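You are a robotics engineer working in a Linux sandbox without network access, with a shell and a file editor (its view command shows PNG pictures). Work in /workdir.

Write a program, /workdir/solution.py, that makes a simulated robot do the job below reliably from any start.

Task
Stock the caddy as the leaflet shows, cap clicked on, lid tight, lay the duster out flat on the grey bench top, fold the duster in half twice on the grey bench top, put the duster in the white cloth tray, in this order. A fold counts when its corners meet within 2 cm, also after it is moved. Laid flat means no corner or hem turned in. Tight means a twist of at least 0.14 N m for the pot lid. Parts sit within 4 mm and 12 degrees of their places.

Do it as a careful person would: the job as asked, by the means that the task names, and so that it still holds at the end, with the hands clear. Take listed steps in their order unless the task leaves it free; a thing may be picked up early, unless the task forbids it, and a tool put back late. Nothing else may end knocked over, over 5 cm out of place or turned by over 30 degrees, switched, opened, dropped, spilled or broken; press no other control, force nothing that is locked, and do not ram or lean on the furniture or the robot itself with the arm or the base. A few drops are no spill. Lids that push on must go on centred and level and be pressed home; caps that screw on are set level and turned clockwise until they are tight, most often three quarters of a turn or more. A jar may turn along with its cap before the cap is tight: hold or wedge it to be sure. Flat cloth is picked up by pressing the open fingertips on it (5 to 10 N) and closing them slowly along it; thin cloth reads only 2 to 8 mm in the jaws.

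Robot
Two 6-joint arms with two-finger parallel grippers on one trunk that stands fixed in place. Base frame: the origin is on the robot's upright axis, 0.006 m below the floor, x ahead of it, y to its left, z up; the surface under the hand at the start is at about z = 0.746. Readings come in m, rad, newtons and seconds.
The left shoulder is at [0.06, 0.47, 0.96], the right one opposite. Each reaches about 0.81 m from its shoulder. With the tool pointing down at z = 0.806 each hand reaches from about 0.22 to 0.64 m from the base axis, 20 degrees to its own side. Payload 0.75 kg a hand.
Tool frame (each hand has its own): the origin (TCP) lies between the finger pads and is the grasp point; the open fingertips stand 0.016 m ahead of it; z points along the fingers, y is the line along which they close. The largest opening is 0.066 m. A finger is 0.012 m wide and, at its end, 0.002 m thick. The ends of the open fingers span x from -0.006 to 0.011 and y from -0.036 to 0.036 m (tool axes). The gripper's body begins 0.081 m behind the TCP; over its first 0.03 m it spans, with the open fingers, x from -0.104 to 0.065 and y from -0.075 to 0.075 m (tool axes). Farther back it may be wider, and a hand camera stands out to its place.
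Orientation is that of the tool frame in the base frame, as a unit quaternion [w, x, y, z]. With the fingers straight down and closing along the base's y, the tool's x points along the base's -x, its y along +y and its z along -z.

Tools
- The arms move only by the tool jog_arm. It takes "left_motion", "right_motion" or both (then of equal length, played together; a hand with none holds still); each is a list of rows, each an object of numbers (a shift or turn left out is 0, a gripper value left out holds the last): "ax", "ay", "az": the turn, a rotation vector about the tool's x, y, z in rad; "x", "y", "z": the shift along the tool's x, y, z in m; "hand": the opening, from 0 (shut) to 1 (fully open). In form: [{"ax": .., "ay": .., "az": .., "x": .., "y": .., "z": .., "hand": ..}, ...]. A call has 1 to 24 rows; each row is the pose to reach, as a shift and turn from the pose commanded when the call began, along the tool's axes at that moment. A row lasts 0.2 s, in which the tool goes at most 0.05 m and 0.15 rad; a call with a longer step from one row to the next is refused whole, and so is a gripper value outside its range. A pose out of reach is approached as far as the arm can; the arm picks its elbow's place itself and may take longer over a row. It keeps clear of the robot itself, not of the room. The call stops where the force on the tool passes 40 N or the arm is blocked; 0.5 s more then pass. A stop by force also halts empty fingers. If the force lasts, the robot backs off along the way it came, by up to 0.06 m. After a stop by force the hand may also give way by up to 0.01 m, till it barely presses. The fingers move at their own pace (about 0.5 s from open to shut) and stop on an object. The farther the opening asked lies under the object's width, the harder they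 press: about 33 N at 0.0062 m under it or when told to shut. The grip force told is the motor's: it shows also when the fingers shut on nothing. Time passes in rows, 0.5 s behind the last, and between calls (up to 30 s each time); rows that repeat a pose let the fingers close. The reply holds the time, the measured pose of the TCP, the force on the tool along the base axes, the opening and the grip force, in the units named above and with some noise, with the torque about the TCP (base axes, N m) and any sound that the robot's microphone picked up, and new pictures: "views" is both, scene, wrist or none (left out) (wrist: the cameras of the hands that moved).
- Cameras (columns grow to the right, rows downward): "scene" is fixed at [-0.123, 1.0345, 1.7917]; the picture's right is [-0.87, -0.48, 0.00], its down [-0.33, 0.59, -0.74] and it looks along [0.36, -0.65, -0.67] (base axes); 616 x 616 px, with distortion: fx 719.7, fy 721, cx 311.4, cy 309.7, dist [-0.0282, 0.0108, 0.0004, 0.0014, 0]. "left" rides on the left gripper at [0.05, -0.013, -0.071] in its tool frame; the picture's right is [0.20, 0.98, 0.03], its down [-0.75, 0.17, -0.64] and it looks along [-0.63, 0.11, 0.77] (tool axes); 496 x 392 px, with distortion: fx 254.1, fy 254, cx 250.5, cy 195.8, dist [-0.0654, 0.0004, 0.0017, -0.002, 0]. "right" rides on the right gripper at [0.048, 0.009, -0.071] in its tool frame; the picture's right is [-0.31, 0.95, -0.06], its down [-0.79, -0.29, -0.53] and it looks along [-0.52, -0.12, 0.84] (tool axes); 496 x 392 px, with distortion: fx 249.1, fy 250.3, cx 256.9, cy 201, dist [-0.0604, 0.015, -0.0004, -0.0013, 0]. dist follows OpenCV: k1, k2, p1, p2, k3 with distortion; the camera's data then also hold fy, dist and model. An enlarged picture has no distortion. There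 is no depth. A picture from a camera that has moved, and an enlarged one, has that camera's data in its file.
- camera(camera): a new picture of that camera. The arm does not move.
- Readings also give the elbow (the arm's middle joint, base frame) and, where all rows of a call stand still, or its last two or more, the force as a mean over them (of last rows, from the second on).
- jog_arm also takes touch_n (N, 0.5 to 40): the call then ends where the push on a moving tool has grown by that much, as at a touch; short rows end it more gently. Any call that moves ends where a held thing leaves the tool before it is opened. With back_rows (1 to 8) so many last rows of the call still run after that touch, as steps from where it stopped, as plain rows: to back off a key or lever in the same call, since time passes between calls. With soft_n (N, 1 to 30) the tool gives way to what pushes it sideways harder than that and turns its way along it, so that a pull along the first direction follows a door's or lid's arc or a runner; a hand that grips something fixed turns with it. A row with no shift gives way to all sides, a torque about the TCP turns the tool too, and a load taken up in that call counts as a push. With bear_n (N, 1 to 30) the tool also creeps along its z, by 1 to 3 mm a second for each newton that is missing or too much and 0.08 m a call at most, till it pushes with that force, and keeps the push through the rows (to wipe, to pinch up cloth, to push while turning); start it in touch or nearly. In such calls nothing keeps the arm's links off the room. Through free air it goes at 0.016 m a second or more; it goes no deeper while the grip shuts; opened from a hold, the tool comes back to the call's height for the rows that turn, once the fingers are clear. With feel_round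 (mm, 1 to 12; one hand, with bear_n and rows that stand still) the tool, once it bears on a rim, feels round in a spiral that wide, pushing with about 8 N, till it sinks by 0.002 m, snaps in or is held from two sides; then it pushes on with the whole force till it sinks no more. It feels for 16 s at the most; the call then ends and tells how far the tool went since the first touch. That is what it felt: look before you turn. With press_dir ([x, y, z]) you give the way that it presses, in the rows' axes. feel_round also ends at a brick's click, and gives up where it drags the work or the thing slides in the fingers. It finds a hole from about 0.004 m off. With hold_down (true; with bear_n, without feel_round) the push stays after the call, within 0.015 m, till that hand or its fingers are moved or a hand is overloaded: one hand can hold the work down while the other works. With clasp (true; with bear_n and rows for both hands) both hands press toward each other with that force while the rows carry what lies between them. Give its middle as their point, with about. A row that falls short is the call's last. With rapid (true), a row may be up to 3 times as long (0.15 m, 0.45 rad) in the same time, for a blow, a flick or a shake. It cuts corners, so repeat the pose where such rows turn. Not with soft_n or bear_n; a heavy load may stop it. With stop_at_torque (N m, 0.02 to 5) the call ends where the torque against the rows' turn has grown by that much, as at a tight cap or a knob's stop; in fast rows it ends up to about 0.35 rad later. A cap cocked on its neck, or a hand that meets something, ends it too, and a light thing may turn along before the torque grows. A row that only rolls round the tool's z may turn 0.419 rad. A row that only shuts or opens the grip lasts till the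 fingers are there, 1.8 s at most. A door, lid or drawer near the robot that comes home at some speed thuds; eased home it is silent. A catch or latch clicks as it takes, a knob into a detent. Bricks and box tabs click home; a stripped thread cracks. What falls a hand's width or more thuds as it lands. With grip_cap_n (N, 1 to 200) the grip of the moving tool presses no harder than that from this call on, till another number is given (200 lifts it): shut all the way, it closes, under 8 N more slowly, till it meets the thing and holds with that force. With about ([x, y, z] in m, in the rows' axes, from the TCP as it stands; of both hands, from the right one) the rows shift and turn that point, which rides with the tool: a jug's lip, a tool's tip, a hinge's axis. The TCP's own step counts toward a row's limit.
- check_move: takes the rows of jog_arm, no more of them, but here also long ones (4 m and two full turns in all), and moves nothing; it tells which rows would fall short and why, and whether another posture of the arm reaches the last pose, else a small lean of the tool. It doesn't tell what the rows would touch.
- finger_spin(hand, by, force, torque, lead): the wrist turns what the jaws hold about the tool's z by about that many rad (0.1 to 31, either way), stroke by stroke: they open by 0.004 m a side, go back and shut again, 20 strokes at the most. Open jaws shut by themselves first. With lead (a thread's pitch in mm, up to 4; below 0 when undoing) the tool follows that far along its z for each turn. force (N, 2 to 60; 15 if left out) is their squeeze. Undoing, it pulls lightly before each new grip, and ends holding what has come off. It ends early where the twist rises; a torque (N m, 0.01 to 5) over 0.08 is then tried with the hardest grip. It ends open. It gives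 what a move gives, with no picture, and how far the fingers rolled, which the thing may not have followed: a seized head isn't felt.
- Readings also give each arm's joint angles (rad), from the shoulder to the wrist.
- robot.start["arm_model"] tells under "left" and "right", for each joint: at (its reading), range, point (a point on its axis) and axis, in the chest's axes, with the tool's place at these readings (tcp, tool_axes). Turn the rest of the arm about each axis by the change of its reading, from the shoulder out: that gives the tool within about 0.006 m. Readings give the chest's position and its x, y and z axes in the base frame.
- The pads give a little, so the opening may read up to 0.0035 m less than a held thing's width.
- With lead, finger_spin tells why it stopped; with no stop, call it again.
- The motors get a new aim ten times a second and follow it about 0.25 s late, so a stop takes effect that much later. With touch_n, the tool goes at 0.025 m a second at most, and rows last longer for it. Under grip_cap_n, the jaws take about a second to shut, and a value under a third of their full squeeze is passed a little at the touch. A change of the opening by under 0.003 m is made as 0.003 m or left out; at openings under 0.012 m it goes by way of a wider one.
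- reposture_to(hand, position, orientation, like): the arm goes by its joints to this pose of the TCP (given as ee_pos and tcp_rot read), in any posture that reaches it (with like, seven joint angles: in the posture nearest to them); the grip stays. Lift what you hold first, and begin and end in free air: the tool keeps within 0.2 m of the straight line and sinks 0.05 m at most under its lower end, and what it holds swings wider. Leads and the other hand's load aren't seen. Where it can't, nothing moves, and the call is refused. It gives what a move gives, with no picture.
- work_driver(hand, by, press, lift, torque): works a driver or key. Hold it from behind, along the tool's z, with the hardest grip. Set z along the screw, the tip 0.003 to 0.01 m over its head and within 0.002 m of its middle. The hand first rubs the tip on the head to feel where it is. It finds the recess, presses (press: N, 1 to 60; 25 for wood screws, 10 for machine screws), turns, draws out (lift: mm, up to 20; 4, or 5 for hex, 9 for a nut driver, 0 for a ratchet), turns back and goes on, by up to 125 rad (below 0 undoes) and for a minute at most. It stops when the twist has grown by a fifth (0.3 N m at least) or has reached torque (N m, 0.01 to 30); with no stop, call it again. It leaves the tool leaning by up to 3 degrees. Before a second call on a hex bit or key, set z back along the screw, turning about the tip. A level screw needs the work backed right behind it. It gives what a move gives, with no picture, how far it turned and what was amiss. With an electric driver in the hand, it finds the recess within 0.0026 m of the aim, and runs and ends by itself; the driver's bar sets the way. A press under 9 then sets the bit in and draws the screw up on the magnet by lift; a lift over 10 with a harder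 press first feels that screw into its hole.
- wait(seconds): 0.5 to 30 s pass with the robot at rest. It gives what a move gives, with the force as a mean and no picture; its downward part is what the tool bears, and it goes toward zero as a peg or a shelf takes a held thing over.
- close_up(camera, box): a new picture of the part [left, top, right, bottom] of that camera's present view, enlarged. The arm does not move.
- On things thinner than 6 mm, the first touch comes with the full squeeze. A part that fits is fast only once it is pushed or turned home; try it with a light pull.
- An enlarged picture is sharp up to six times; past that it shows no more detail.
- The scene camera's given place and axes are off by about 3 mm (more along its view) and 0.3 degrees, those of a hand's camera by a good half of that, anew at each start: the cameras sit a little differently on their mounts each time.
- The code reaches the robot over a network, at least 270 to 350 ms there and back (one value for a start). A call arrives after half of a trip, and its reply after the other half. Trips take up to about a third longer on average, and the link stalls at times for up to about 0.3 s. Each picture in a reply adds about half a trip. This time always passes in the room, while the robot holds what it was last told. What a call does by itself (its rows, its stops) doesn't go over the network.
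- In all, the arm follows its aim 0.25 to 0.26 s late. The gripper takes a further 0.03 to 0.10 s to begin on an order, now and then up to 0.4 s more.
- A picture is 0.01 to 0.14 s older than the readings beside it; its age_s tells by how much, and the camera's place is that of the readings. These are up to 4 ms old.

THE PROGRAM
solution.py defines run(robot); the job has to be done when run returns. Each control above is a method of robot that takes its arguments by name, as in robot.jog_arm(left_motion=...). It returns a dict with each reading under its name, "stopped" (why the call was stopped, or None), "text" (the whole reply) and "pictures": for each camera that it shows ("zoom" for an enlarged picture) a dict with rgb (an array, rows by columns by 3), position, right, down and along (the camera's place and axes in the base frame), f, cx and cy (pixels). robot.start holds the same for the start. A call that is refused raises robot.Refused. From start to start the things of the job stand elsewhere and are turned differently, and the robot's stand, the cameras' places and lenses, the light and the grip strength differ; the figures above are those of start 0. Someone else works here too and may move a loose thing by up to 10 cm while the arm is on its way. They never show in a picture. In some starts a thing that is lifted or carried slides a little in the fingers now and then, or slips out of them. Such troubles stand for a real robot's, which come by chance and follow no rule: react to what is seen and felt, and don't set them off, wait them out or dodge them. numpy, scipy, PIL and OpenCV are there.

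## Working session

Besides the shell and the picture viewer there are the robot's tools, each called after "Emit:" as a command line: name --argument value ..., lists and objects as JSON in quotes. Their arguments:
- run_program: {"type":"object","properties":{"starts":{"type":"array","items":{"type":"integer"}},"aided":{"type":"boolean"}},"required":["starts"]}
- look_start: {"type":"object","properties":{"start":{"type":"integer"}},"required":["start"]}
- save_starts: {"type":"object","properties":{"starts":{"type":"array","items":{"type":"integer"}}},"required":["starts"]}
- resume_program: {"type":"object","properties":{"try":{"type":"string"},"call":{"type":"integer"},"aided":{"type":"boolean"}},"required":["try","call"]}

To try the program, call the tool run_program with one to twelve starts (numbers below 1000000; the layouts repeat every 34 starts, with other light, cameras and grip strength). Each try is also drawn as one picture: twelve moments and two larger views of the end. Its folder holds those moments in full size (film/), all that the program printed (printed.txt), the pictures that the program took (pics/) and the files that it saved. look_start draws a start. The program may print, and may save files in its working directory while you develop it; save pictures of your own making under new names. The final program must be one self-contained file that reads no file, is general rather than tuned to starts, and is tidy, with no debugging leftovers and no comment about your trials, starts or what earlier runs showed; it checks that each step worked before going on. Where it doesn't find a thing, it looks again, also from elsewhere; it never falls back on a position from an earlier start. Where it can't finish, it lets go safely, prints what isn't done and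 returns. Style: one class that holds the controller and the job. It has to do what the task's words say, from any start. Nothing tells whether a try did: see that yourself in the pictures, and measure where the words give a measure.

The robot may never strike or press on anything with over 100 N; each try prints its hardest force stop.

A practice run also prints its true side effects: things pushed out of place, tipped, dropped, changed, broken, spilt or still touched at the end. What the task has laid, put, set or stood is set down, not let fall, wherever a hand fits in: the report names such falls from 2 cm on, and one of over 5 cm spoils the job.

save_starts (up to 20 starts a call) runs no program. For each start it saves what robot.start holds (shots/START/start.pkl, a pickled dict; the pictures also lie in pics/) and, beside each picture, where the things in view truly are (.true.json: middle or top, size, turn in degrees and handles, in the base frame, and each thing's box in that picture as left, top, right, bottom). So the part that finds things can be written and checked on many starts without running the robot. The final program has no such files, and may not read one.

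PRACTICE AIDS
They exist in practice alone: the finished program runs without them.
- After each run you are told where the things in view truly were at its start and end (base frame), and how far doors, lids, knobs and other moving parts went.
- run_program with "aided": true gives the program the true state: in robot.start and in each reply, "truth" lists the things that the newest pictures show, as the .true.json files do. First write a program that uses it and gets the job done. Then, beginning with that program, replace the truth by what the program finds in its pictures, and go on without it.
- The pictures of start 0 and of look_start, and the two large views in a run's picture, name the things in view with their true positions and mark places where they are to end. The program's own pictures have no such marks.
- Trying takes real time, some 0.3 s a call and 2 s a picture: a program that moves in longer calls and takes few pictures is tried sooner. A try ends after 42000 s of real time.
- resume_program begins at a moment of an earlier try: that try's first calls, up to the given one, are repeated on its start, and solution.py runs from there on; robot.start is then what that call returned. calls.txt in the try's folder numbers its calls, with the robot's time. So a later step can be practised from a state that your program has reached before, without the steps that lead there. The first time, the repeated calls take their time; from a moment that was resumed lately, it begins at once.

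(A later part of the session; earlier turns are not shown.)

```bash
cd /workdir && wc -l src/*.py dev/*.py build.py && cat src/10_head.py src/20_vision.py
```

```text
   279 src/10_head.py
   383 src/20_vision.py
   183 src/30_control.py
    84 src/35_plan.py
   234 src/40_look.py
   176 src/50_find.py
   489 src/60_stock.py
    75 src/90_job.py
    51 dev/base.py
    10 dev/ed.py
    55 dev/harness.py
  1959 dev/lib.py
    16 dev/util.py
    22 dev/vis0.py
     9 build.py
  4025 total
"""Stock the mould care caddy, then spread, fold and put away the duster.

All lengths are in metres and all poses are 4 x 4 matrices.  The work frame is
the base frame as the scene camera sees it; both arms are calibrated into it by
looking at the caddy, whose shape is known.
"""
import functools
import itertools

import cv2
import numpy as np
from scipy import ndimage
from scipy.optimize import least_squares

EX, EY, UP = np.eye(3)
HANDS = ("left", "right")
OTHER = {"left": "right", "right": "left"}

# The arms.  The left one counts its three rolling joints the other way round.
SENSE = {"left": -1.0, "right": 1.0}
SHOULDER = {"left": np.array([0.06, 0.47, 0.96]), "right": np.array([0.06, -0.47, 0.96])}
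UPPER_ARM, FOREARM, HAND_LENGTH, ELBOW_SET = 0.30586, 0.3, 0.19975, 0.19595
JOINTS = [0, 1, 3, 4, 5, 6]
JOINT_LOW = np.array([-2.2, -1.2, 0.5, -2.85, 0.22, -2.85])
JOINT_HIGH = np.array([2.2, 1.14, 2.72, 2.85, 2.0, 2.85])
JOINT_SPARE = np.array([0.5, 0.075, 0.15, 0.18, 0.15, 0.18])
FRICTION_LAG = np.array([0.0025, 0.012, 0.0075, 0.005, 0.004, 0.0035])
GRAVITY_LAG = np.array([0.0, 0.01, 0.008, 0.0, 0.003, 0.0])
STIFFNESS = np.array([150.0, 265.0, 227.0, 78.0, 37.0, 10.0])
PLATFORM_EDGE, PLATFORM_TOP = 0.172, 0.885
OPENING = 0.066
TIP = 0.016
TIPS = np.array([0.003, 0.0, TIP])
PADS = np.array([0.003, 0.0, 0.01])

# The things.  Each has its origin in the middle of its foot and z along its axis.
BENCH_HEIGHT = 0.74
BENCH_SIZE = (1.18, 0.68)
TRAY_SIZE = (0.24, 0.19, 0.025)
REST_SIZE = (0.08, 0.13, 0.012)
REST_PLATE, REST_RAIL, RAIL_AT = (0.08, 0.13, 0.004), (0.008, 0.13, 0.012), 0.028
LEAFLET_WIDTH = 0.42
LEAFLET_RISE = np.array([0.0, 0.146, 0.267])
CADDY_SIZE = (0.19, 0.096, 0.03)
BOXES = {"caddy": CADDY_SIZE, "tray": TRAY_SIZE, "rest": REST_SIZE, "duster": (0.19, 0.19, 0.055)}
HOLES = {"pot": (0.058, 0.018, 0.023), "oil": (-0.005, 0.018, 0.01485),
         "can": (-0.064, 0.018, 0.01835), "stone": (0.058, -0.031, 0.00935),
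         "rod": (-0.005, -0.031, 0.00785), "brush": (-0.064, -0.031, 0.00835)}
RADIUS = {"can": 0.0175, "oil": 0.014, "pot": 0.022, "cap": 0.0175, "lid": 0.0235,
          "brush": 0.007, "rod": 0.006, "stone": 0.006}
HEIGHT = {"can": 0.101, "oil": 0.1, "pot": 0.052, "cap": 0.027, "lid": 0.0125,
          "brush": 0.112, "rod": 0.11, "stone": 0.1}
GRIP_AT = {"can": 0.064, "oil": 0.046, "pot": 0.037, "cap": 0.014, "lid": 0.009,
           "brush": 0.072, "rod": 0.086, "stone": 0.078}
LOW_GRIP_AT = {"brush": 0.038, "rod": 0.048, "stone": 0.042}
# The parts in the leaflet's order: their hole, and the heights of their foot when it
# is home, when it meets the rim and when it is clear of what it goes into or onto.
SEATS = {"can": ("can", 0.007, 0.03, 0.03), "oil": ("oil", 0.007, 0.03, 0.03),
         "pot": ("pot", 0.007, 0.03, 0.03), "cap": ("can", 0.087, 0.094, 0.108),
         "lid": ("pot", 0.0535, 0.059, 0.059), "brush": ("brush", 0.007, 0.03, 0.03),
         "rod": ("rod", 0.007, 0.03, 0.03), "stone": ("stone", 0.007, 0.03, 0.03)}
STANDING = ("leaflet", "duster", "tray", "rest", "lid", "cap", "can", "oil", "pot")
LEANS = (0.0, 0.2, -0.2, 0.35, -0.4, 0.5, 0.65, 0.8, 0.95)
# Coloured bands: radius, from, to, colour, whether the lower and the upper face have it too.
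BANDS = {"can": [(0.0176, 0.025, 0.074, "green", False, False), (0.005, 0.101, 0.101, "any", False, True)],
         "oil": [(0.014, 0.001, 0.058, "orange", True, True)],
         "pot": [(0.017, 0.052, 0.052, "yellow", False, True)],
         "cap": [(0.0175, 0.0, 0.0265, "green", True, True)],
         "lid": [(0.0235, 0.0, 0.012, "red", True, True)]}
# The bars: number of sides, length of the sided part, its colour.
BARS = {"brush": (8, 0.08, "red"), "rod": (6, 0.11, "brass"), "stone": (4, 0.1, "slate")}
BRISTLES = [(0.0062, 0.086, 0.112, "brass", False, True)]
# Colours after white balance: hue and its tolerance in degrees, least saturation.
HUES = {"blue": (216, 26, 0.28), "green": (136, 32, 0.2), "red": (1, 22, 0.33),
        "orange": (28, 19, 0.38), "yellow": (42, 21, 0.3), "wood": (34, 24, 0.2), "brass": (42, 21, 0.56),
        "cloth": (38, 30, 0.3)}
LOOK_ALIKES = (("can", "cap"), ("oil", "pot", "rest", "rod"), ("pot", "duster"), ("lid", "brush"))


# ---------------------------------------------------------------- geometry

def unit(v):
    v = np.asarray(v, float)
    return v / (np.linalg.norm(v, axis=-1, keepdims=True) + 1e-12)


def length(v):
    return np.linalg.norm(v, axis=-1)


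def flat(v):
    return np.asarray(v) * [1.0, 1.0, 0.0]


def bearing(v):
    return np.arctan2(v[1], v[0])


def heading(angle):
    return np.stack([np.cos(angle), np.sin(angle), np.zeros_like(angle, float)], -1)


def wrap(angle):
    return (angle + np.pi) % (2 * np.pi) - np.pi


def ramp(value, start, end):
    return np.clip((value - start) / (end - start), 0.0, 1.0)


def turn(vector):
    return cv2.Rodrigues(np.array(vector, float))[0]


def turn_vector(rotation):
    axis = (rotation - rotation.T)[[2, 0, 1], [1, 2, 0]] / 2
    cosine = (np.trace(rotation) - 1) / 2
    if cosine < -0.9:
        return cv2.Rodrigues(np.array(rotation))[0].ravel()
    return unit(axis) * np.arctan2(length(axis), cosine) if length(axis) > 1e-4 else axis


def about_z(angle):
    c, s = np.cos(angle), np.sin(angle)
    return np.array([[c, -s, 0.0], [s, c, 0.0], [0.0, 0.0, 1.0]])


def about_y(angle):
    c, s = np.cos(angle), np.sin(angle)
    return np.array([[c, 0.0, s], [0.0, 1.0, 0.0], [-s, 0.0, c]])


def swing(start, end):
    """The shortest rotation that takes one direction to another."""
    axis = np.cross(unit(start), unit(end))
    return turn(unit(axis) * np.arctan2(length(axis), unit(start) @ unit(end)))


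def pose(rotation, place):
    result = np.eye(4)
    result[:3, :3], result[:3, 3] = rotation, place
    return result


def inverse(frame):
    return pose(frame[:3, :3].T, -frame[:3, 3] @ frame[:3, :3])


def carry(frame, points):
    return np.asarray(points) @ frame[:3, :3].T + frame[:3, 3]


def shifted(frame, by):
    return pose(frame[:3, :3], frame[:3, 3] + by)


def hinge(rotation, pivot):
    return pose(rotation, pivot - rotation @ pivot)


def nudge(six):
    return pose(turn(six[:3]), six[3:6])


def six_of(frame):
    return np.r_[turn_vector(frame[:3, :3]), frame[:3, 3]]


def between(start, end, part):
    return start @ nudge(part * six_of(inverse(start) @ end))


def pointing_down(yaw, lean=0.0, toward=None):
    """A tool orientation: the camera faces along yaw, the fingers lean toward a bearing."""
    side = np.cross(heading(yaw if toward is None else toward), UP)
    return turn(lean * side) @ about_z(yaw) @ np.diag([-1.0, 1.0, -1.0])


def box_corners(size):
    """The corners of a box that stands on the origin, the upper four first, clockwise."""
    signs = [(1, 1), (1, -1), (-1, -1), (-1, 1)]
    return np.array([[x / 2, y / 2, z] for z in (1, 0) for x, y in signs]) * size


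def segment_gap(points, start, end):
    along = end - start
    part = np.clip(((points - start) * along).sum(-1) / ((along ** 2).sum(-1) + 1e-12), 0, 1)
    return length(points - start - part[..., None] * along)


def arm_frames(hand, q):
    """The elbow's place and the tool's pose at these joint angles."""
    sense = SENSE[hand]
    waist = about_z(sense * q[0])
    forearm = waist @ about_y(q[1] + q[2])
    tool = forearm @ about_z(sense * q[3]) @ about_y(q[4]) @ about_z(sense * q[5])
    elbow = SHOULDER[hand] + UPPER_ARM * waist @ about_y(q[1] + ELBOW_SET)[:, 2]
    return elbow, pose(tool, elbow + FOREARM * forearm[:, 2] + HAND_LENGTH * tool[:, 2])


def forward(hand, q):
    return arm_frames(hand, q)[1]


def backward(hand, tool):
    """Joint angles for a tool pose, elbow up; out of reach the arm comes out straight."""
    sense = SENSE[hand]
    wrist = tool[:3, 3] - HAND_LENGTH * tool[:3, 2] - SHOULDER[hand]
    cosine = (wrist @ wrist - UPPER_ARM ** 2 - FOREARM ** 2) / (2 * UPPER_ARM * FOREARM)
    bend = np.arccos(min(max(cosine, -1.0), 1.0))
    rise = (np.arctan2(np.hypot(wrist[0], wrist[1]), wrist[2])
            - np.arctan2(FOREARM * np.sin(bend), UPPER_ARM + FOREARM * np.cos(bend)))
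    rest = (about_z(bearing(wrist)) @ about_y(rise + bend)).T @ tool[:3, :3]
    return np.array([sense * bearing(wrist), rise - ELBOW_SET, bend + ELBOW_SET,
                     sense * bearing(rest[:, 2]), np.arccos(min(max(rest[2, 2], -1.0), 1.0)),
                     sense * np.arctan2(rest[2, 1], -rest[2, 0])])


def joint_rates(hand, q, point=(0.0, 0.0, 0.0)):
    """How the tool turns, and a point that rides with it moves, with each joint."""
    here = forward(hand, q)
    moved = [forward(hand, q + 1e-5 * step) for step in np.eye(6)]
    return np.array([np.r_[turn_vector(tool[:3, :3] @ here[:3, :3].T), carry(tool, point) - carry(here, point)]
                     for tool in moved]).T / 1e-5


def joint_room(q):
    """How far a posture stays inside the range that the arm works well in."""
    return min((q - JOINT_LOW).min(), (JOINT_HIGH - q).min())


@functools.lru_cache(maxsize=None)
def hand_points(width):
    """Points on the hand's surface, in tool axes, at this opening."""
    sections = np.array([(-0.06, -0.026, 0.027, 0.007, 0.028), (-0.04, -0.026, 0.027, 0.007, 0.026),
                         (-0.02, -0.017, 0.016, 0.004, 0.019), (-0.003, -0.009, 0.012, 0.0, 0.01),
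                         (0.007, -0.005, 0.01, 0.0, 0.005), (TIP, 0.0, 0.007, 0.0, 0.002)])
    half = []
    for z in np.arange(TIP, -0.06, -0.0065):
        back, front, inner, outer = (np.interp(z, sections[:, 0], column) for column in sections.T[1:])
        half += [(x, width / 2 + outer, z) for x in np.linspace(back, front, int((front - back) / 0.008) + 2)]
        half += [(x, width / 2 + y, z) for x in (back, front) for y in (inner, (inner + outer) / 2)]
    half += itertools.product((-0.022, 0.0, 0.022), (0.0, 0.025, 0.05, 0.076), (-0.073, -0.098))
    half += itertools.product((0.045, 0.064), (0.0, 0.027), (-0.072, -0.09))
    half += [(x, y, z) for y in (0.0, 0.025) for x, z in
             [(-0.04, -0.086), (-0.07, -0.112), (-0.09, -0.103), (-0.106, -0.096), (-0.116, -0.118),
              (-0.075, -0.137), (-0.035, -0.17), (0.03, -0.17)]]
    return np.vstack([half, np.array(half) * [1, -1, 1]])


def grip_of(along, lean, ahead=0.0):
    """The pose in the tool's frame of a thing that is held so far from its foot, at this lean."""
    rotation = about_y(lean) @ np.diag([-1.0, 1.0, -1.0])
    return pose(rotation, PADS + ahead * UP - along * rotation[:, 2])


def body_points(name):
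    """Points on the surface of a round thing."""
    ring = RADIUS[name] * heading(np.arange(8) * np.pi / 4)
    return np.vstack([ring + part * HEIGHT[name] * UP for part in (0.0, 0.25, 0.5, 0.75, 1.0)])


def distance_to(name, frame, points):
    """How far points are from a thing; below zero inside it."""
    x, y, z = carry(inverse(frame), points).T
    if name in RADIUS:
        radius = RADIUS[name] + 0.001 * (name in BARS)
        if name == "oil":
            radius = np.interp(z, (0.06, 0.072, 0.081, 0.084), (radius, 0.009, 0.009, 0.005))
        gaps = [np.hypot(x, y) - radius, z - HEIGHT[name], -z]
    elif name == "leaflet":
        slope = unit(LEAFLET_RISE)
        gaps = [np.abs(x) - LEAFLET_WIDTH / 2, z * slope[1] - y * slope[2] - 0.005, z - LEAFLET_RISE[2]]
    else:
        size = BOXES[name]
        gaps = [np.abs(x) - size[0] / 2, np.abs(y) - size[1] / 2, z - size[2]]
        if name == "rest":
            gaps[2] = np.clip(np.abs(np.abs(x) - RAIL_AT) - REST_RAIL[0] / 2, gaps[2], z - REST_PLATE[2])
    return np.linalg.norm(np.maximum(gaps, 0), axis=0) + np.minimum(np.max(gaps, 0), 0)

# ---------------------------------------------------------------- pictures

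def camera_pose(picture):
    left, _, right = np.linalg.svd(np.array([picture["right"], picture["down"], picture["along"]]).T)
    return pose(left @ right, picture["position"])


def make_view(picture, frame, grey):
    """A picture freed of distortion and scaled so that the bench is about (1, 1, 1)."""
    lens = np.array([[picture["f"], 0, picture["cx"]],
                     [0, picture.get("fy", picture["f"]), picture["cy"]], [0, 0, 1]])
    image = np.ascontiguousarray(picture["rgb"])
    if "dist" in picture:
        image = cv2.undistort(image, lens, np.array(picture["dist"], float))
    image = cv2.GaussianBlur((image / grey).astype(np.float32), (0, 0), 0.8)
    return {"frame": frame, "eye": frame[:3, 3], "lens": lens, "image": image,
            "hsv": cv2.cvtColor(image, cv2.COLOR_RGB2HSV), "size": np.array(image.shape[1::-1])}


def project(view, points):
    seen = (np.asarray(points) - view["eye"]) @ view["frame"][:3, :3] @ view["lens"].T
    return seen[..., :2] / np.maximum(seen[..., 2:], 1e-6)


def sight_lines(view, pixels):
    pixels = np.asarray(pixels, float)
    ones = np.ones(pixels.shape[:-1] + (1,))
    return np.concatenate([pixels, ones], -1) @ np.linalg.inv(view["lens"]).T @ view["frame"][:3, :3].T


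def on_level(view, pixels, height):
    lines = sight_lines(view, pixels)
    return view["eye"] + lines * (height - view["eye"][2]) / np.minimum(lines[..., 2:], -1e-3)


def in_picture(view, pixels, margin=2):
    return ((pixels >= margin) & (pixels < view["size"] - margin)).all(-1)


def sample(image, pixels):
    """The image at an array of pixel positions; 0 outside of it."""
    count = pixels.size // 2
    table = np.resize(np.clip(pixels, -9, 9999).astype(np.float32), (count // 256 + 1, 256, 2))
    values = cv2.remap(image, table, None, cv2.INTER_LINEAR).reshape(-1, *image.shape[2:])
    return values[:count].reshape(pixels.shape[:-1] + image.shape[2:])


def tint(view, colour):
    """How well each pixel fits a colour, from 0 to 1."""
    if colour not in view:
        hue, saturation, value = cv2.split(view["hsv"])
        if colour == "black":
            share = ramp(value, 0.48, 0.34) * ramp(saturation * value, 0.14, 0.08)
        elif colour == "light":
            share = 2 * np.clip(value * (1 - saturation) - 0.8, 0, 1)
        elif colour == "grey":
            share = ramp(value, 0.45, 0.62) * ramp(saturation, 0.2, 0.1)
        elif colour == "slate":
            share = ramp(value, 0.08, 0.16) * ramp(value, 1.25, 1.05) * ramp(saturation, 0.3, 0.15)
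        else:
            middle, spread, least = HUES[colour]
            saturation = saturation + 0.3 * np.maximum(value - 1.5, 0)
            share = (ramp(np.abs((hue - middle + 180) % 360 - 180), spread + 4, spread - 4)
                     * ramp(saturation, least - 0.07, least + 0.07) * ramp(saturation * value, 0.03, 0.08))
            if colour == "blue":
< truncated lines 363-412 >
... / step)))[:, None]
    return start + parts * (end - start), np.tile(unit(end - start), (len(parts), 1)), colour


def arc_outline(centre, radius, start, end, colour, step=0.002):
    angles = np.linspace(start, end, max(4, int(abs(end - start) * radius / step)), endpoint=False)
    return centre + radius * heading(angles), heading(angles + np.sign(end - start) * np.pi / 2), colour


def frame_outline(corners, colour):
    return [line_outline(corners[i], corners[(i - 1) % 4], colour, 0.004) for i in range(4)]


def caddy_outline(eye):
    """Edges are given as points, directions and the colour that the eye sees on their left."""
    return ([arc_outline(np.array([x, y, CADDY_SIZE[2]]), r, 2 * np.pi, 0, "blue", 0.0025)
             for x, y, r in HOLES.values()] + frame_outline(box_corners(CADDY_SIZE), "blue"))


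def band_outline(bands, eye):
    """The borders of coloured bands round the z axis, as they are seen from the eye."""
    edges = []
    for radius, low, high, colour, low_face, high_face in bands:
        front = bearing(eye)
        half = np.arccos(min(1.0, radius / (np.hypot(eye[0], eye[1]) + 1e-9)))
        left, right = front - half, front + half
        wall = half > 0.1 and high > low
        if wall:
            edges.append(line_outline(radius * heading(right) + low * UP, radius * heading(right) + high * UP, colour))
            edges.append(line_outline(radius * heading(left) + high * UP, radius * heading(left) + low * UP, colour))
        if high_face and eye[2] > high:
            edges.append(arc_outline(high * UP, radius, right, (left if wall else right) + 2 * np.pi, colour))
        elif wall:
            edges.append(arc_outline(high * UP, radius, right, left, colour))
        if low_face and eye[2] < low:
            edges.append(arc_outline(low * UP, radius, left, right - 2 * np.pi, colour))
        elif wall:
            edges.append(arc_outline(low * UP, radius, left, right, colour))
    return edges


def bar_outline(name, eye):
    """The edges of a bar that are seen from the eye; two of its sides face along y."""
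    sides, high, colour = BARS[name]
    angles = np.pi / 2 + np.arange(sides) * 2 * np.pi / sides
    seen = heading(angles) @ eye > RADIUS[name] + 0.02 * length(eye)
    low = RADIUS[name] / np.cos(np.pi / sides) * heading(angles - np.pi / sides)
    top, edges = low + high * UP, band_outline(BRISTLES, eye) if name == "brush" else []
    for i in range(sides):
        after = (i + 1) % sides
        if seen[i - 1] and not seen[i]:
            edges.append(line_outline(low[i], top[i], colour, 0.004))
        elif seen[i] and not seen[i - 1]:
            edges.append(line_outline(top[i], low[i], colour, 0.004))
        elif seen[i] and sides < 8:
            edges.append(line_outline(top[i], low[i], "any", 0.0015 * sides))
        if seen[i] != (eye[2] > high):
            edges.append(line_outline(*top[[after, i] if seen[i] else [i, after]], colour, 0.001))
        if seen[i] != (eye[2] < 0):
            edges.append(line_outline(*low[[i, after] if seen[i] else [after, i]], colour, 0.001))
    return edges


def outline_of(name, mirroring=False):
    """The function that gives a thing's edges for a place of the eye."""
    if mirroring and name == "rod":
        return lambda eye: [(points, directions, "any") for points, directions, _ in bar_outline(name, eye)]
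    if name in BANDS:
        return lambda eye: band_outline(BANDS[name], eye)
    if name in BARS:
        return lambda eye: bar_outline(name, eye)
    if name == "caddy":
        return caddy_outline
    if name == "leaflet":
        board = np.array([EX, unit(LEAFLET_RISE), 0 * UP])
        edges = (frame_outline((box_corners((0.138, 0.069, 0)) + [0.13, 0.0655, 0]) @ board, "blue") * 2
                 + frame_outline(box_corners((LEAFLET_WIDTH, length(LEAFLET_RISE), 0)) @ board
                                 + LEAFLET_RISE / 2, "any"))
    elif name == "tray":
        edges = frame_outline(box_corners(TRAY_SIZE), "light")
    else:
        edges = frame_outline(box_corners(REST_PLATE), "wood") + [
            edge for side in (-1, 1) for edge in frame_outline(box_corners(REST_RAIL) + side * RAIL_AT * EX, "any")[1::2]]
    return lambda eye: edges


def likely_poses(view, outline, centres, yaws, gap):
    """The poses, the best first, at which an outline has its colours inside and not outside."""
    tiles = np.unique(np.round(centres[:, 0] / 0.1) * 1000 + np.round(centres[:, 1] / 0.1), return_inverse=True)[1]
    found = []
    for tile, yaw in itertools.product(np.unique(tiles), yaws):
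        spots, rotation = centres[tiles == tile], about_z(yaw)
        eye = (view["eye"] - spots.mean(0)) @ rotation
        edges = outline(eye)
        stride = max(1, sum(len(edge[0]) for edge in edges) // 45)
        scores = []
        for points, directions, colour in edges:
            across = gap * unit(np.cross(eye - points, directions))
            pixels = [project(view, spots[:, None] + side[::stride] @ rotation.T)
                      for side in (points + across, points - across)]
            inner, outer = (sample(view["image"] if colour == "any" else tint(view, colour), side) for side in pixels)
            step = 3 * length(inner - outer) if colour == "any" else inner - outer
            scores.append(np.clip(step * (3 if colour in ("light", "blue") else 1), -1, 1)
                          * in_picture(view, pixels[0]) * in_picture(view, pixels[1]))
        score = np.hstack(scores).mean(1) if scores else np.zeros(1)
        found.append((score.max(), pose(rotation, spots[score.argmax()])))
    distinct = []
    for score, frame in sorted(found, key=lambda entry: -entry[0])[:200]:
        if all(length(frame[:3, 3] - other[:3, 3]) > 0.025 for _, other in distinct):
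            distinct.append((score, frame))
    return distinct


def contrast(first, second):
    """How plainly two colours differ, from 0 to 1."""
    step = length(first - second) / (0.3 + 0.2 * length(first + second))
    return step / (step + 0.12)


def agreement(view, outline, frames, gap):
    """For each of some like poses, how well an outline lies on edges with its colours inside."""
    eye, scores = carry(inverse(frames[0]), view["eye"]), [np.zeros((len(frames), 1))]
    gap = max(gap, 1.2 * length(eye) / view["lens"][0, 0])
    for points, directions, colour in outline(eye):
        across = gap * unit(np.cross(eye - points, directions))
        inner, outer = (project(view, side @ frames[:, :3, :3].transpose(0, 2, 1) + frames[:, None, :3, 3])
                        for side in (points + across, points - across))
        score = contrast(sample(view["image"], inner), sample(view["image"], outer))
        if colour != "any":
            score *= sample(tint(view, colour), inner)
        if colour in HUES:
            score *= 1 - 0.7 * sample(tint(view, colour), outer)
        scores.append(score * in_picture(view, inner) * in_picture(view, outer))
    return np.hstack(scores).mean(1)


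def polish(views, outline, start, spread, pivot):
    """Search at random round a pose for the one that agrees best with some views: (score, pose)."""
    random, to_pivot = np.random.default_rng(0), pose(np.eye(3), pivot)
    middle, shape = np.zeros(6), np.eye(6)
    for gap in (0.003, 0.0025, 0.002, 0.0015, 0.0012, 0.001, 0.0008, 0.0007, 0.0007):
        draws = middle + np.vstack([np.zeros(6), random.normal(size=(200, 6)) @ np.linalg.cholesky(shape).T])
        frames = start @ to_pivot @ np.array([nudge(draw * spread) for draw in draws]) @ inverse(to_pivot)
        scores = np.mean([agreement(view, outline, frames, gap) for view in views], 0)
        order = np.argsort(0.002 * (draws ** 2).sum(1) - scores)
        best = draws[order[:20]]
        middle, shape = best.mean(0), 0.15 * shape + 0.85 * np.cov(best.T)
    return scores[order[0]], frames[order[0]]


def lying_poses(view, name, centre, half):
    """Likely poses, the best first, of a bar that lies near a place."""
    _, high, colour = BARS[name]
    cell, found = 0.0016, []
    local = level_grid(np.zeros(3), half + high / 2, cell)
    long, wide = round(high / 2 / cell), round(1.15 * RADIUS[name] / cell)
    for yaw in np.arange(0, np.pi, 0.06):
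        grid = local @ about_z(yaw).T + centre
        pixels = project(view, grid)
        chart, share = sample(view["image"], pixels), sample(tint(view, colour), pixels)
        borders = []
        for axis, offset, run, play in ((0, wide, (2 * long, 1), (3, 1)), (1, long, (1, wide + 1), (1, 9))):
            for way in (-1, 1):
                edge = contrast(np.roll(chart, 1, axis), np.roll(chart, -1, axis)) * np.roll(share, way, axis)
                edge *= 1 - 0.7 * np.roll(share, -2 * way, axis) * (colour in HUES)
                borders.append(np.roll(cv2.dilate(cv2.blur(edge, run), np.ones(play)), -way * offset, axis))
        score = ((borders[0] * borders[1]) ** 2 * borders[2] * borders[3]).clip(0) ** (1 / 6)
        score *= cv2.blur(share, (2 * long, wide + 1)) * (length(local) < half)
        for _ in range(3):
            middle = grid[np.unravel_index(score.argmax(), score.shape)]
            found.append((score.max(), yaw, middle))
            score *= length(grid - middle) > 0.015
    distinct = []
    for score, yaw, middle in sorted(found, key=lambda entry: -entry[0]):
        if len(distinct) < 4 and all(length(middle - carry(other, high / 2 * UP)) > 0.012 for _, other in distinct):
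            rotations = [about_z(yaw + way) @ about_y(np.pi / 2) @ about_z(np.pi / 2) for way in (0, np.pi)]
            frames = [pose(rotation, middle - high / 2 * rotation[:, 2]) for rotation in rotations]
            ends = [sample(tint(view, "brass"), project(view, carry(frame, np.outer([0.09, 0.098, 0.106], UP)))).sum()
                    for frame in frames]
            distinct.append((score, frames[np.argmax(ends)]))
    return distinct


def trace_edges(view, frame, edges, reach):
    """Look across each model edge for the true one.

    Gives the model points, the normals of the planes through the eye and the
    edges found, and a weight that is 0 where nothing was found.
    """
    local = np.vstack([edge[0] for edge in edges])
    colours = np.concatenate([[edge[2]] * len(edge[0]) for edge in edges])
    points = carry(frame, local)
    pixels = project(view, points)
    along = unit(project(view, points + 1e-4 * np.vstack([edge[1] for edge in edges]) @ frame[:3, :3].T) - pixels)
    outward = np.stack([-along[:, 1], along[:, 0]], -1)
    span = max(2.5, reach * view["lens"][0, 0] / np.median(length(points - view["eye"])))
    step = max(0.5, span / 30)
    gap = max(1, round(2.0 / step))
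    count = int(span / step)
    offsets = np.arange(-count - gap, count + gap + 1) * step
    across = pixels[:, None] + offsets[:, None] * outward[:, None]
    slope = length(np.gradient(sample(view["image"], across), axis=1))[:, gap:-gap] / min(step, 1.0)
    score = np.sqrt(slope)
    for colour in set(colours) - {"any", "slate"}:
        share = sample(tint(view, colour), across[colours == colour])
        score[colours == colour] *= ramp(share[:, :-2 * gap] - share[:, 2 * gap:], 0.03, 0.5)
    offsets = offsets[gap:-gap]
    best = (score * (1 - 0.4 * (offsets / span) ** 2)).argmax(1)
    rows = np.arange(len(best))
    near = slope * (np.abs(offsets - offsets[best][:, None]) <= max(2.5, step))
    near = np.maximum(near - 0.6 * near.max(1, keepdims=True), 1e-12)
    found = pixels + outward * ((near * offsets).sum(1) / near.sum(1))[:, None]
    weight = ramp(score[rows, best], 0.08, 0.16) * in_picture(view, found, 4)
    planes = unit(np.cross(sight_lines(view, found), sight_lines(view, found + along)))
    return local, planes, weight


def fit_pose(views, outline, start, spread, reaches, pivot=(0.0, 0.0, 0.0), noise=0.001):
    """Fit a thing's pose to its edges in some views.

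    spread tells how far the pose may be from start: three turns about the pivot
    and three shifts, in the thing's own axes.  Gives the pose, for each view the
    share of the outline that was found, and the information matrix.
    """
    six, spread = np.zeros(6), np.maximum(spread, 1e-6)
    to_pivot = pose(np.eye(3), pivot)
    frame, shares, information = start, [0.0] * len(views), np.eye(6)
    for reach in reaches:
        traces = []
        for index, view in enumerate(views):
            edges = outline(carry(inverse(frame), view["eye"]))
            if edges:
                traces.append((index, view, *trace_edges(view, frame, edges, reach)))
        for _ in range(4):
            information, pull = np.diag(spread ** -2.0), -six / spread ** 2
            for index, view, local, planes, weight in traces:
                error = ((carry(frame, local) - view["eye"]) * planes).sum(1)
                pixel = length(frame[:3, 3] - view["eye"]) / view["lens"][0, 0]
                shares[index] = np.mean((weight > 0.3) & (np.abs(error) < 0.0005 + 0.7 * pixel))
                weight = weight / (1 + (error / (0.3 * reach + 0.3 * pixel)) ** 2) ** 2 / noise ** 2
                normals = planes @ frame[:3, :3]
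                rates = np.hstack([np.cross(local - pivot, normals), normals])
                information += rates.T @ (rates * weight[:, None])
                pull -= rates.T @ (weight * error)
            six = six + np.linalg.solve(information, pull)
            frame = start @ to_pivot @ nudge(six) @ inverse(to_pivot)
    return frame, np.array(shares), information


def align_caddy(view, guess):
    """The caddy's pose in a view whose own orientation may be some degrees off."""
    chart = cv2.resize(np.minimum(tint(view, "blue"), 1), None, fx=0.25, fy=0.25, interpolation=cv2.INTER_AREA)
    pixels = np.stack(np.meshgrid(np.arange(chart.shape[1]), np.arange(chart.shape[0])), -1) * 4 + 1.5
    middle = carry(guess, CADDY_SIZE[2] * UP) - view["eye"]
    centred = hinge(swing(middle, sight_lines(view, view["size"] / 2)), view["eye"])
    lines, pad, trials = sight_lines(view, pixels), 60, []
    for roll, nearer in itertools.product(np.arange(-4, 5) * 0.045, (-0.02, 0.0, 0.02)):
        frame = centred @ hinge(turn(unit(middle) * roll), view["eye"]) @ shifted(guess, unit(middle) * nearer)
        eye, local = carry(inverse(frame), view["eye"]), lines @ frame[:3, :3]
        spots = eye + local * (CADDY_SIZE[2] - eye[2]) / np.minimum(local[..., 2:], -1e-3)
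        weights = caddy_pattern(spots[..., 0], spots[..., 1]).astype(np.float32)
        _, score, _, corner = cv2.minMaxLoc(cv2.matchTemplate(np.pad(chart - 0.4, pad), weights, cv2.TM_CCORR))
        ends = sight_lines(view, [view["size"] / 2, view["size"] / 2 + 4 * (np.array(corner) - pad)])
        trials.append((score, hinge(swing(*ends), view["eye"]) @ frame))
    start = max(trials, key=lambda trial: trial[0])[1]
    return fit_pose([view], caddy_outline, start, [0.05] * 3 + [0.02] * 3,
                    (0.006, 0.004, 0.003, 0.002, 0.001, 0.0005), noise=0.0002)
```

```bash
cd /workdir && cat src/30_control.py src/35_plan.py
```

```text
class Job:
    """The controller of both arms and the job that they do."""

    def __init__(self, robot):
        self.robot = robot
        self.now = dict(robot.start)
        pictures = robot.start["pictures"]
        self.wide = dict(pictures)
        self.grey = {kind: np.full(3, 155.0) for kind in itertools.product(pictures, (False, True))}
        self.scene_frame = camera_pose(pictures["scene"])
        self.q = {hand: self.read_joints(hand) for hand in HANDS}
        self.aim = {hand: self.q[hand] - GRAVITY_LAG for hand in HANDS}
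        self.going = {hand: np.zeros(6) for hand in HANDS}
        self.sag = {hand: GRAVITY_LAG for hand in HANDS}
        self.stand = {hand: np.eye(4) for hand in HANDS}
        self.zero = {hand: np.zeros(6) for hand in HANDS}
        self.mount = {hand: inverse(self.tool(hand)) @ camera_pose(pictures[hand]) for hand in HANDS}
        self.told_mount = dict(self.mount)
        self.level = BENCH_HEIGHT
        self.bench = None
        self.place = {}
        self.seated = []
        self.held = {hand: None for hand in HANDS}
        self.lost = {}
        self.mishaps = 0
        self.lid_turn = 0.0
        self.stocker = "left"

    # ------------------------------------------------------------ readings

    def call(self, control, **arguments):
        reply = getattr(self.robot, control)(**arguments)
        self.now.update(reply)
        for hand in HANDS:
            if hand + "_ee_pos" in reply:
                self.q[hand] = self.read_joints(hand)
        return reply

    def read_joints(self, hand):
        """The joint readings, sharpened by the tool's position, which is told more finely."""
        q = np.array(self.now[hand + "_joint angles"])[JOINTS]
        rates = joint_rates(hand, q)[3:]
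        miss = np.array(self.now[hand + "_ee_pos"]) - forward(hand, q)[:3, 3]
        return q + rates.T @ np.linalg.solve(rates @ rates.T + 0.1 * np.eye(3), miss)

    @staticmethod
    def sharpen(hand, q, tool):
        """The joint readings near q that give this reading of the tool's pose."""
        weights = np.repeat([0.3, 1.0], 3)
        here = inverse(forward(hand, q))
        rates = np.array([six_of(here @ forward(hand, q + 1e-5 * step)) for step in np.eye(6)]) * weights / 1e-5
        return q + np.linalg.solve(rates @ rates.T + 1e-4 * np.eye(6), rates @ (six_of(here @ tool) * weights))

    def tool(self, hand, q=None):
        """Where the tool truly is, now or at these joint readings."""
        return self.stand[hand] @ forward(hand, (self.q[hand] if q is None else q) + self.zero[hand])

    def posture(self, hand, tool):
        """The joint readings at which the tool truly has this pose."""
        return backward(hand, inverse(self.stand[hand]) @ tool) - self.zero[hand]

    def width(self, hand):
        return self.now[hand + "_grip_width"]

    def force(self, hand):
        return np.array(self.now[hand + "_wrist_force"])

    # ------------------------------------------------------------ motion

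    def lead(self, hand, path):
        """Aims that run ahead of a joint path by what gravity and friction will hold each joint back."""
        anchor, aims = self.q[hand], []
        for q in path:
            moved = ((q - anchor) * self.going[hand] > 0) | (np.abs(q - anchor) > 0.35 * FRICTION_LAG)
            self.going[hand] = np.where(moved, np.sign(q - anchor), self.going[hand])
            anchor = np.where(moved, q, anchor)
            aims.append(q - self.sag[hand] + self.going[hand] * FRICTION_LAG)
        return np.array(aims)

    def strain(self, hand, q, force):
        """How far the aims must lie beyond a posture for the fingers to push straight down."""
        return -force * joint_rates(hand, q + self.zero[hand], PADS)[5] / STIFFNESS

    def play(self, aims, widths=None, **options):
        """Send joint aims for one or both arms as rows; gives the last reply."""
        aims = {hand: np.clip(path, JOINT_LOW - JOINT_SPARE, JOINT_HIGH + JOINT_SPARE) for hand, path in aims.items()}
        count = max(len(path) for path in aims.values())
        frames = {hand: [forward(hand, q) for q in [self.aim[hand], *path] + [path[-1]] * (count - len(path))]
                  for hand, path in aims.items()}
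        rows = {hand: [] for hand in aims}
        for i in range(count):
            steps = [six_of(inverse(path[i]) @ path[i + 1]) for path in frames.values()]
            pieces = int(max(max(length(step[:3]) / 0.148, length(step[3:]) / 0.049) for step in steps)) + 1
            for hand, path in frames.items():
                opening = (widths or {}).get(hand)
                opening = opening if opening is None else np.broadcast_to(opening, count)[i]
                rows[hand] += [(between(path[i], path[i + 1], (k + 1) / pieces), opening) for k in range(pieces)]
        origin = {hand: path[0] for hand, path in frames.items()}
        total = len(next(iter(rows.values())))
        for chunk in np.array_split(np.arange(total), -(-total // 24)):
            motions = {}
            for hand in aims:
                motions[hand + "_motion"] = [self.row(inverse(origin[hand]) @ rows[hand][i][0], rows[hand][i][1])
                                             for i in chunk]
                origin[hand] = rows[hand][chunk[-1]][0]
            reply = self.call("jog_arm", **motions, **options)
            reply["whole"] = not reply["stopped"] and "out of reach" not in reply["text"]
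            if not reply["whole"]:
                break
        for hand, path in aims.items():
            self.aim[hand] = np.array(path[-1])
            if not reply["whole"]:
                self.aim[hand], self.sag[hand], self.going[hand] = self.q[hand], GRAVITY_LAG, np.zeros(6)
        return reply

    @staticmethod
    def row(step, opening=None):
        row = dict(zip(("ax", "ay", "az", "x", "y", "z"), map(float, six_of(step))))
        if opening is not None:
            row["hand"] = float(np.clip(opening / OPENING, 0, 1))
        return row

    def follow(self, paths, widths=None, touching=False):
        """Move one or both arms along joint paths; in free air, learn how far they sag."""
        if any(q[1] > JOINT_HIGH[1] + 0.1 or q[2] < JOINT_LOW[2] - 0.2 for path in paths.values() for q in path):
            raise RuntimeError("a way leads out of reach")
        reply = self.play({hand: self.lead(hand, path) for hand, path in paths.items()}, widths)
        if reply["stopped"]:
            raise RuntimeError(reply["stopped"])
        if reply["whole"] and not touching:
            for hand in paths:
                sag = self.q[hand] - self.aim[hand] + self.going[hand] * FRICTION_LAG
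                self.sag[hand] = sag - 0.5 * np.clip(sag - self.sag[hand], -0.005, 0.005)
                if (np.abs(sag - GRAVITY_LAG) > 0.025 + 2 * GRAVITY_LAG).any():
                    self.note('RESYNC', hand, sag * 1000)  #D
                    self.aim[hand], self.sag[hand] = self.aim[hand] + sag - GRAVITY_LAG, GRAVITY_LAG

    @staticmethod
    def eased(rows):
        """The parts of a way that its rows reach, with a soft start and end."""
        steps = np.r_[0.5, np.ones(max(0, int(np.ceil(rows - 1.25)))), 0.55, 0.2]
        return np.cumsum(steps) / steps.sum()

    def joint_path(self, hand, start, end, step=0.045):
        frames = [forward(hand, q) for q in np.linspace(start, end, 7)]
        moves = np.array([six_of(inverse(a) @ b) for a, b in zip(frames, frames[1:])])
        rows = max(6 * length(moves[:, :3]).max() / 0.14, 6 * length(moves[:, 3:]).max() / step,
                   np.abs(end - start).max() / 0.25)
        return [start + part * (end - start) for part in self.eased(rows)]

    def straight_path(self, hand, start, end, step=0.02):
        move = six_of(inverse(start) @ end)
        rows = max(length(move[:3]) / 0.12, length(move[3:]) / step)
        return [self.posture(hand, between(start, end, part)) for part in self.eased(rows)]

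    def slide(self, hand, goal, step=0.02, width=None, touching=False):
        self.follow({hand: self.straight_path(hand, self.tool(hand), goal, step)}, {hand: width}, touching)

    def approach(self, hand, goal, gaps, way=-UP):
        """Near a pose by stages, so that the arm learns its lag without turning back."""
        for gap in gaps:
            self.slide(hand, shifted(goal, -gap * way), 0.012)
            miss = goal[:3, 3] - gap * way - self.tool(hand)[:3, 3]
            if length(miss) > 0.018 or (miss @ way > 0.005 and -self.force(hand) @ way > 8):
                raise RuntimeError("something is in the hand's way")

    def set_jaws(self, hand, width):
        return self.play({hand: [self.aim[hand]]}, {hand: width})

    def stir(self, hand, radius):
        """Swing the fingertips once round by the wrist alone."""
        tool = forward(hand, self.aim[hand])
        wrist = carry(tool, -HAND_LENGTH * UP)
        swings = radius / (HAND_LENGTH + 0.03) * heading(np.arange(10) * 0.7 + 900 * radius)
        self.play({hand: [backward(hand, hinge(turn(way), wrist) @ tool) for way in swings] + [self.aim[hand]]})

    def push(self, hand, force):
        """Push straight down for a moment; gives what was heard."""
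        aim, strain = self.aim[hand], self.strain(hand, self.q[hand], force)
        parts = np.r_[np.linspace(0, 1, int(force / 3) + 2)[1:], 1, 1, 0.5, 0]
        return self.play({hand: aim + np.outer(parts, strain)})["text"]


    # ------------------------------------------------------------ keeping clear

    def clearance(self, hand, q, width=OPENING, skip=(), load=None):
        """How near an arm and its load come to the robot's platform, the bench and the things on it."""
        tool = self.tool(hand, q)
        points = carry(tool, hand_points(width))
        told = np.vstack([points, carry(forward(hand, q), hand_points(width))])
        platform = np.maximum(told[:, 0] - PLATFORM_EDGE, told[:, 2] - PLATFORM_TOP).min()
        load = load or self.held[hand]
        if load:
            points = np.vstack([points, carry(tool @ load[1], body_points(load[0]))])
            skip = (*skip, load[0])
        forearm = self.arm_spine(hand, q)[8:14]
        girth = np.r_[np.zeros(len(points)), np.full(len(forearm), 0.04)]
        points = np.vstack([points, forearm[:, :3]])
        gaps = [distance_to(name, frame, points) for name, frame in self.place.items() if name not in skip]
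        if "bench" not in skip:
            gaps.append(points[:, 2] - self.level)
        return min((np.min(gaps, 0) - girth).min(), platform)

    def arm_gap(self, postures):
        left, right = (self.arm_spine(hand, postures[hand]) for hand in HANDS)
        return (length(left[:, None, :3] - right[:, :3]) - left[:, 3:] - right[:, 3]).min()

    def route(self, hand, goal):
        """A joint path to a posture: straight if that is clear, else by way of raised ones."""
        start = self.q[hand]
        wanted = min(0.04, 0.8 * self.clearance(hand, start), 0.8 * self.clearance(hand, goal))

        def raised(q, height, drawn):
            tool = self.tool(hand, q)
            back = unit(flat(SHOULDER[hand] - tool[:3, 3])) * drawn
            lifted = shifted(tool, max(0.0, self.level + height - tool[2, 3]) * UP + back)
            return np.clip(self.posture(hand, lifted), JOINT_LOW, JOINT_HIGH)

        detours = [[]] + [[raised(start, height, 0.0), raised((start + goal) / 2, height, drawn),
                           raised(goal, height, 0.0)] for drawn in (0.0, 0.12) for height in (0.2, 0.28, 0.36)]
        options = []
        for detour in detours:
            stops = [start, *detour, goal]
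            path = [q for a, b in zip(stops, stops[1:]) if np.abs(a - b).max() > 0.003
                    for q in self.joint_path(hand, a, b)] or [goal]
            options.append((min(self.clearance(hand, q) for q in path), path))
            if options[-1][0] >= wanted:
                break
        return max(options, key=lambda option: option[0])[1]

    def make_room(self, hand, postures, watch=None):
        """Take the other arm away if it is near these postures or hides the points to watch."""
        other = OTHER[hand]
        near = min(self.arm_gap({hand: q, other: self.q[other]}) for q in postures) < 0.04
        if near or (watch is not None and self.hidden(other, self.q[other], watch) > 0):
            spines = np.vstack([self.arm_spine(hand, q)[:, :3] for q in postures])
            self.follow({other: self.route(other, self.resting_posture(other, watch, spines))})

    def travel(self, hand, goal, width=None):
        path = self.route(hand, goal)
        self.make_room(hand, path)
        self.follow({hand: path}, {hand: width})

    def park(self, points):
        """Take both arms out of the scene camera's way to some points."""
        goals = {hand: self.resting_posture(hand, points) for hand in HANDS}
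        paths = {hand: self.route(hand, q) for hand, q in goals.items() if np.abs(q - self.q[hand]).max() > 0.05}
        if paths:
            self.follow(paths)

    def within_reach(self, hand, rotation, tips, level_jaws=False):
        """The pose with the fingertips at a place, leaned outward as far as the arm needs it."""
        tool = pose(rotation, tips - rotation @ TIPS)
        axis = np.cross(unit(flat(tips - SHOULDER[hand])), UP)
        if level_jaws:
            axis = rotation[:, 1] * np.sign(rotation[:, 1] @ axis)

        def strained(lean):
            q = self.posture(hand, hinge(turn(axis * lean), tips) @ tool)
            return q[1] > JOINT_HIGH[1] - 0.02 or q[2] < 0.68 or q[4] > 1.85

        lean = 0.0
        if strained(lean):
            for step in 0.6 * 0.5 ** np.arange(9):
                lean += step * strained(lean + step)
        return hinge(turn(axis * lean), tips) @ tool
```

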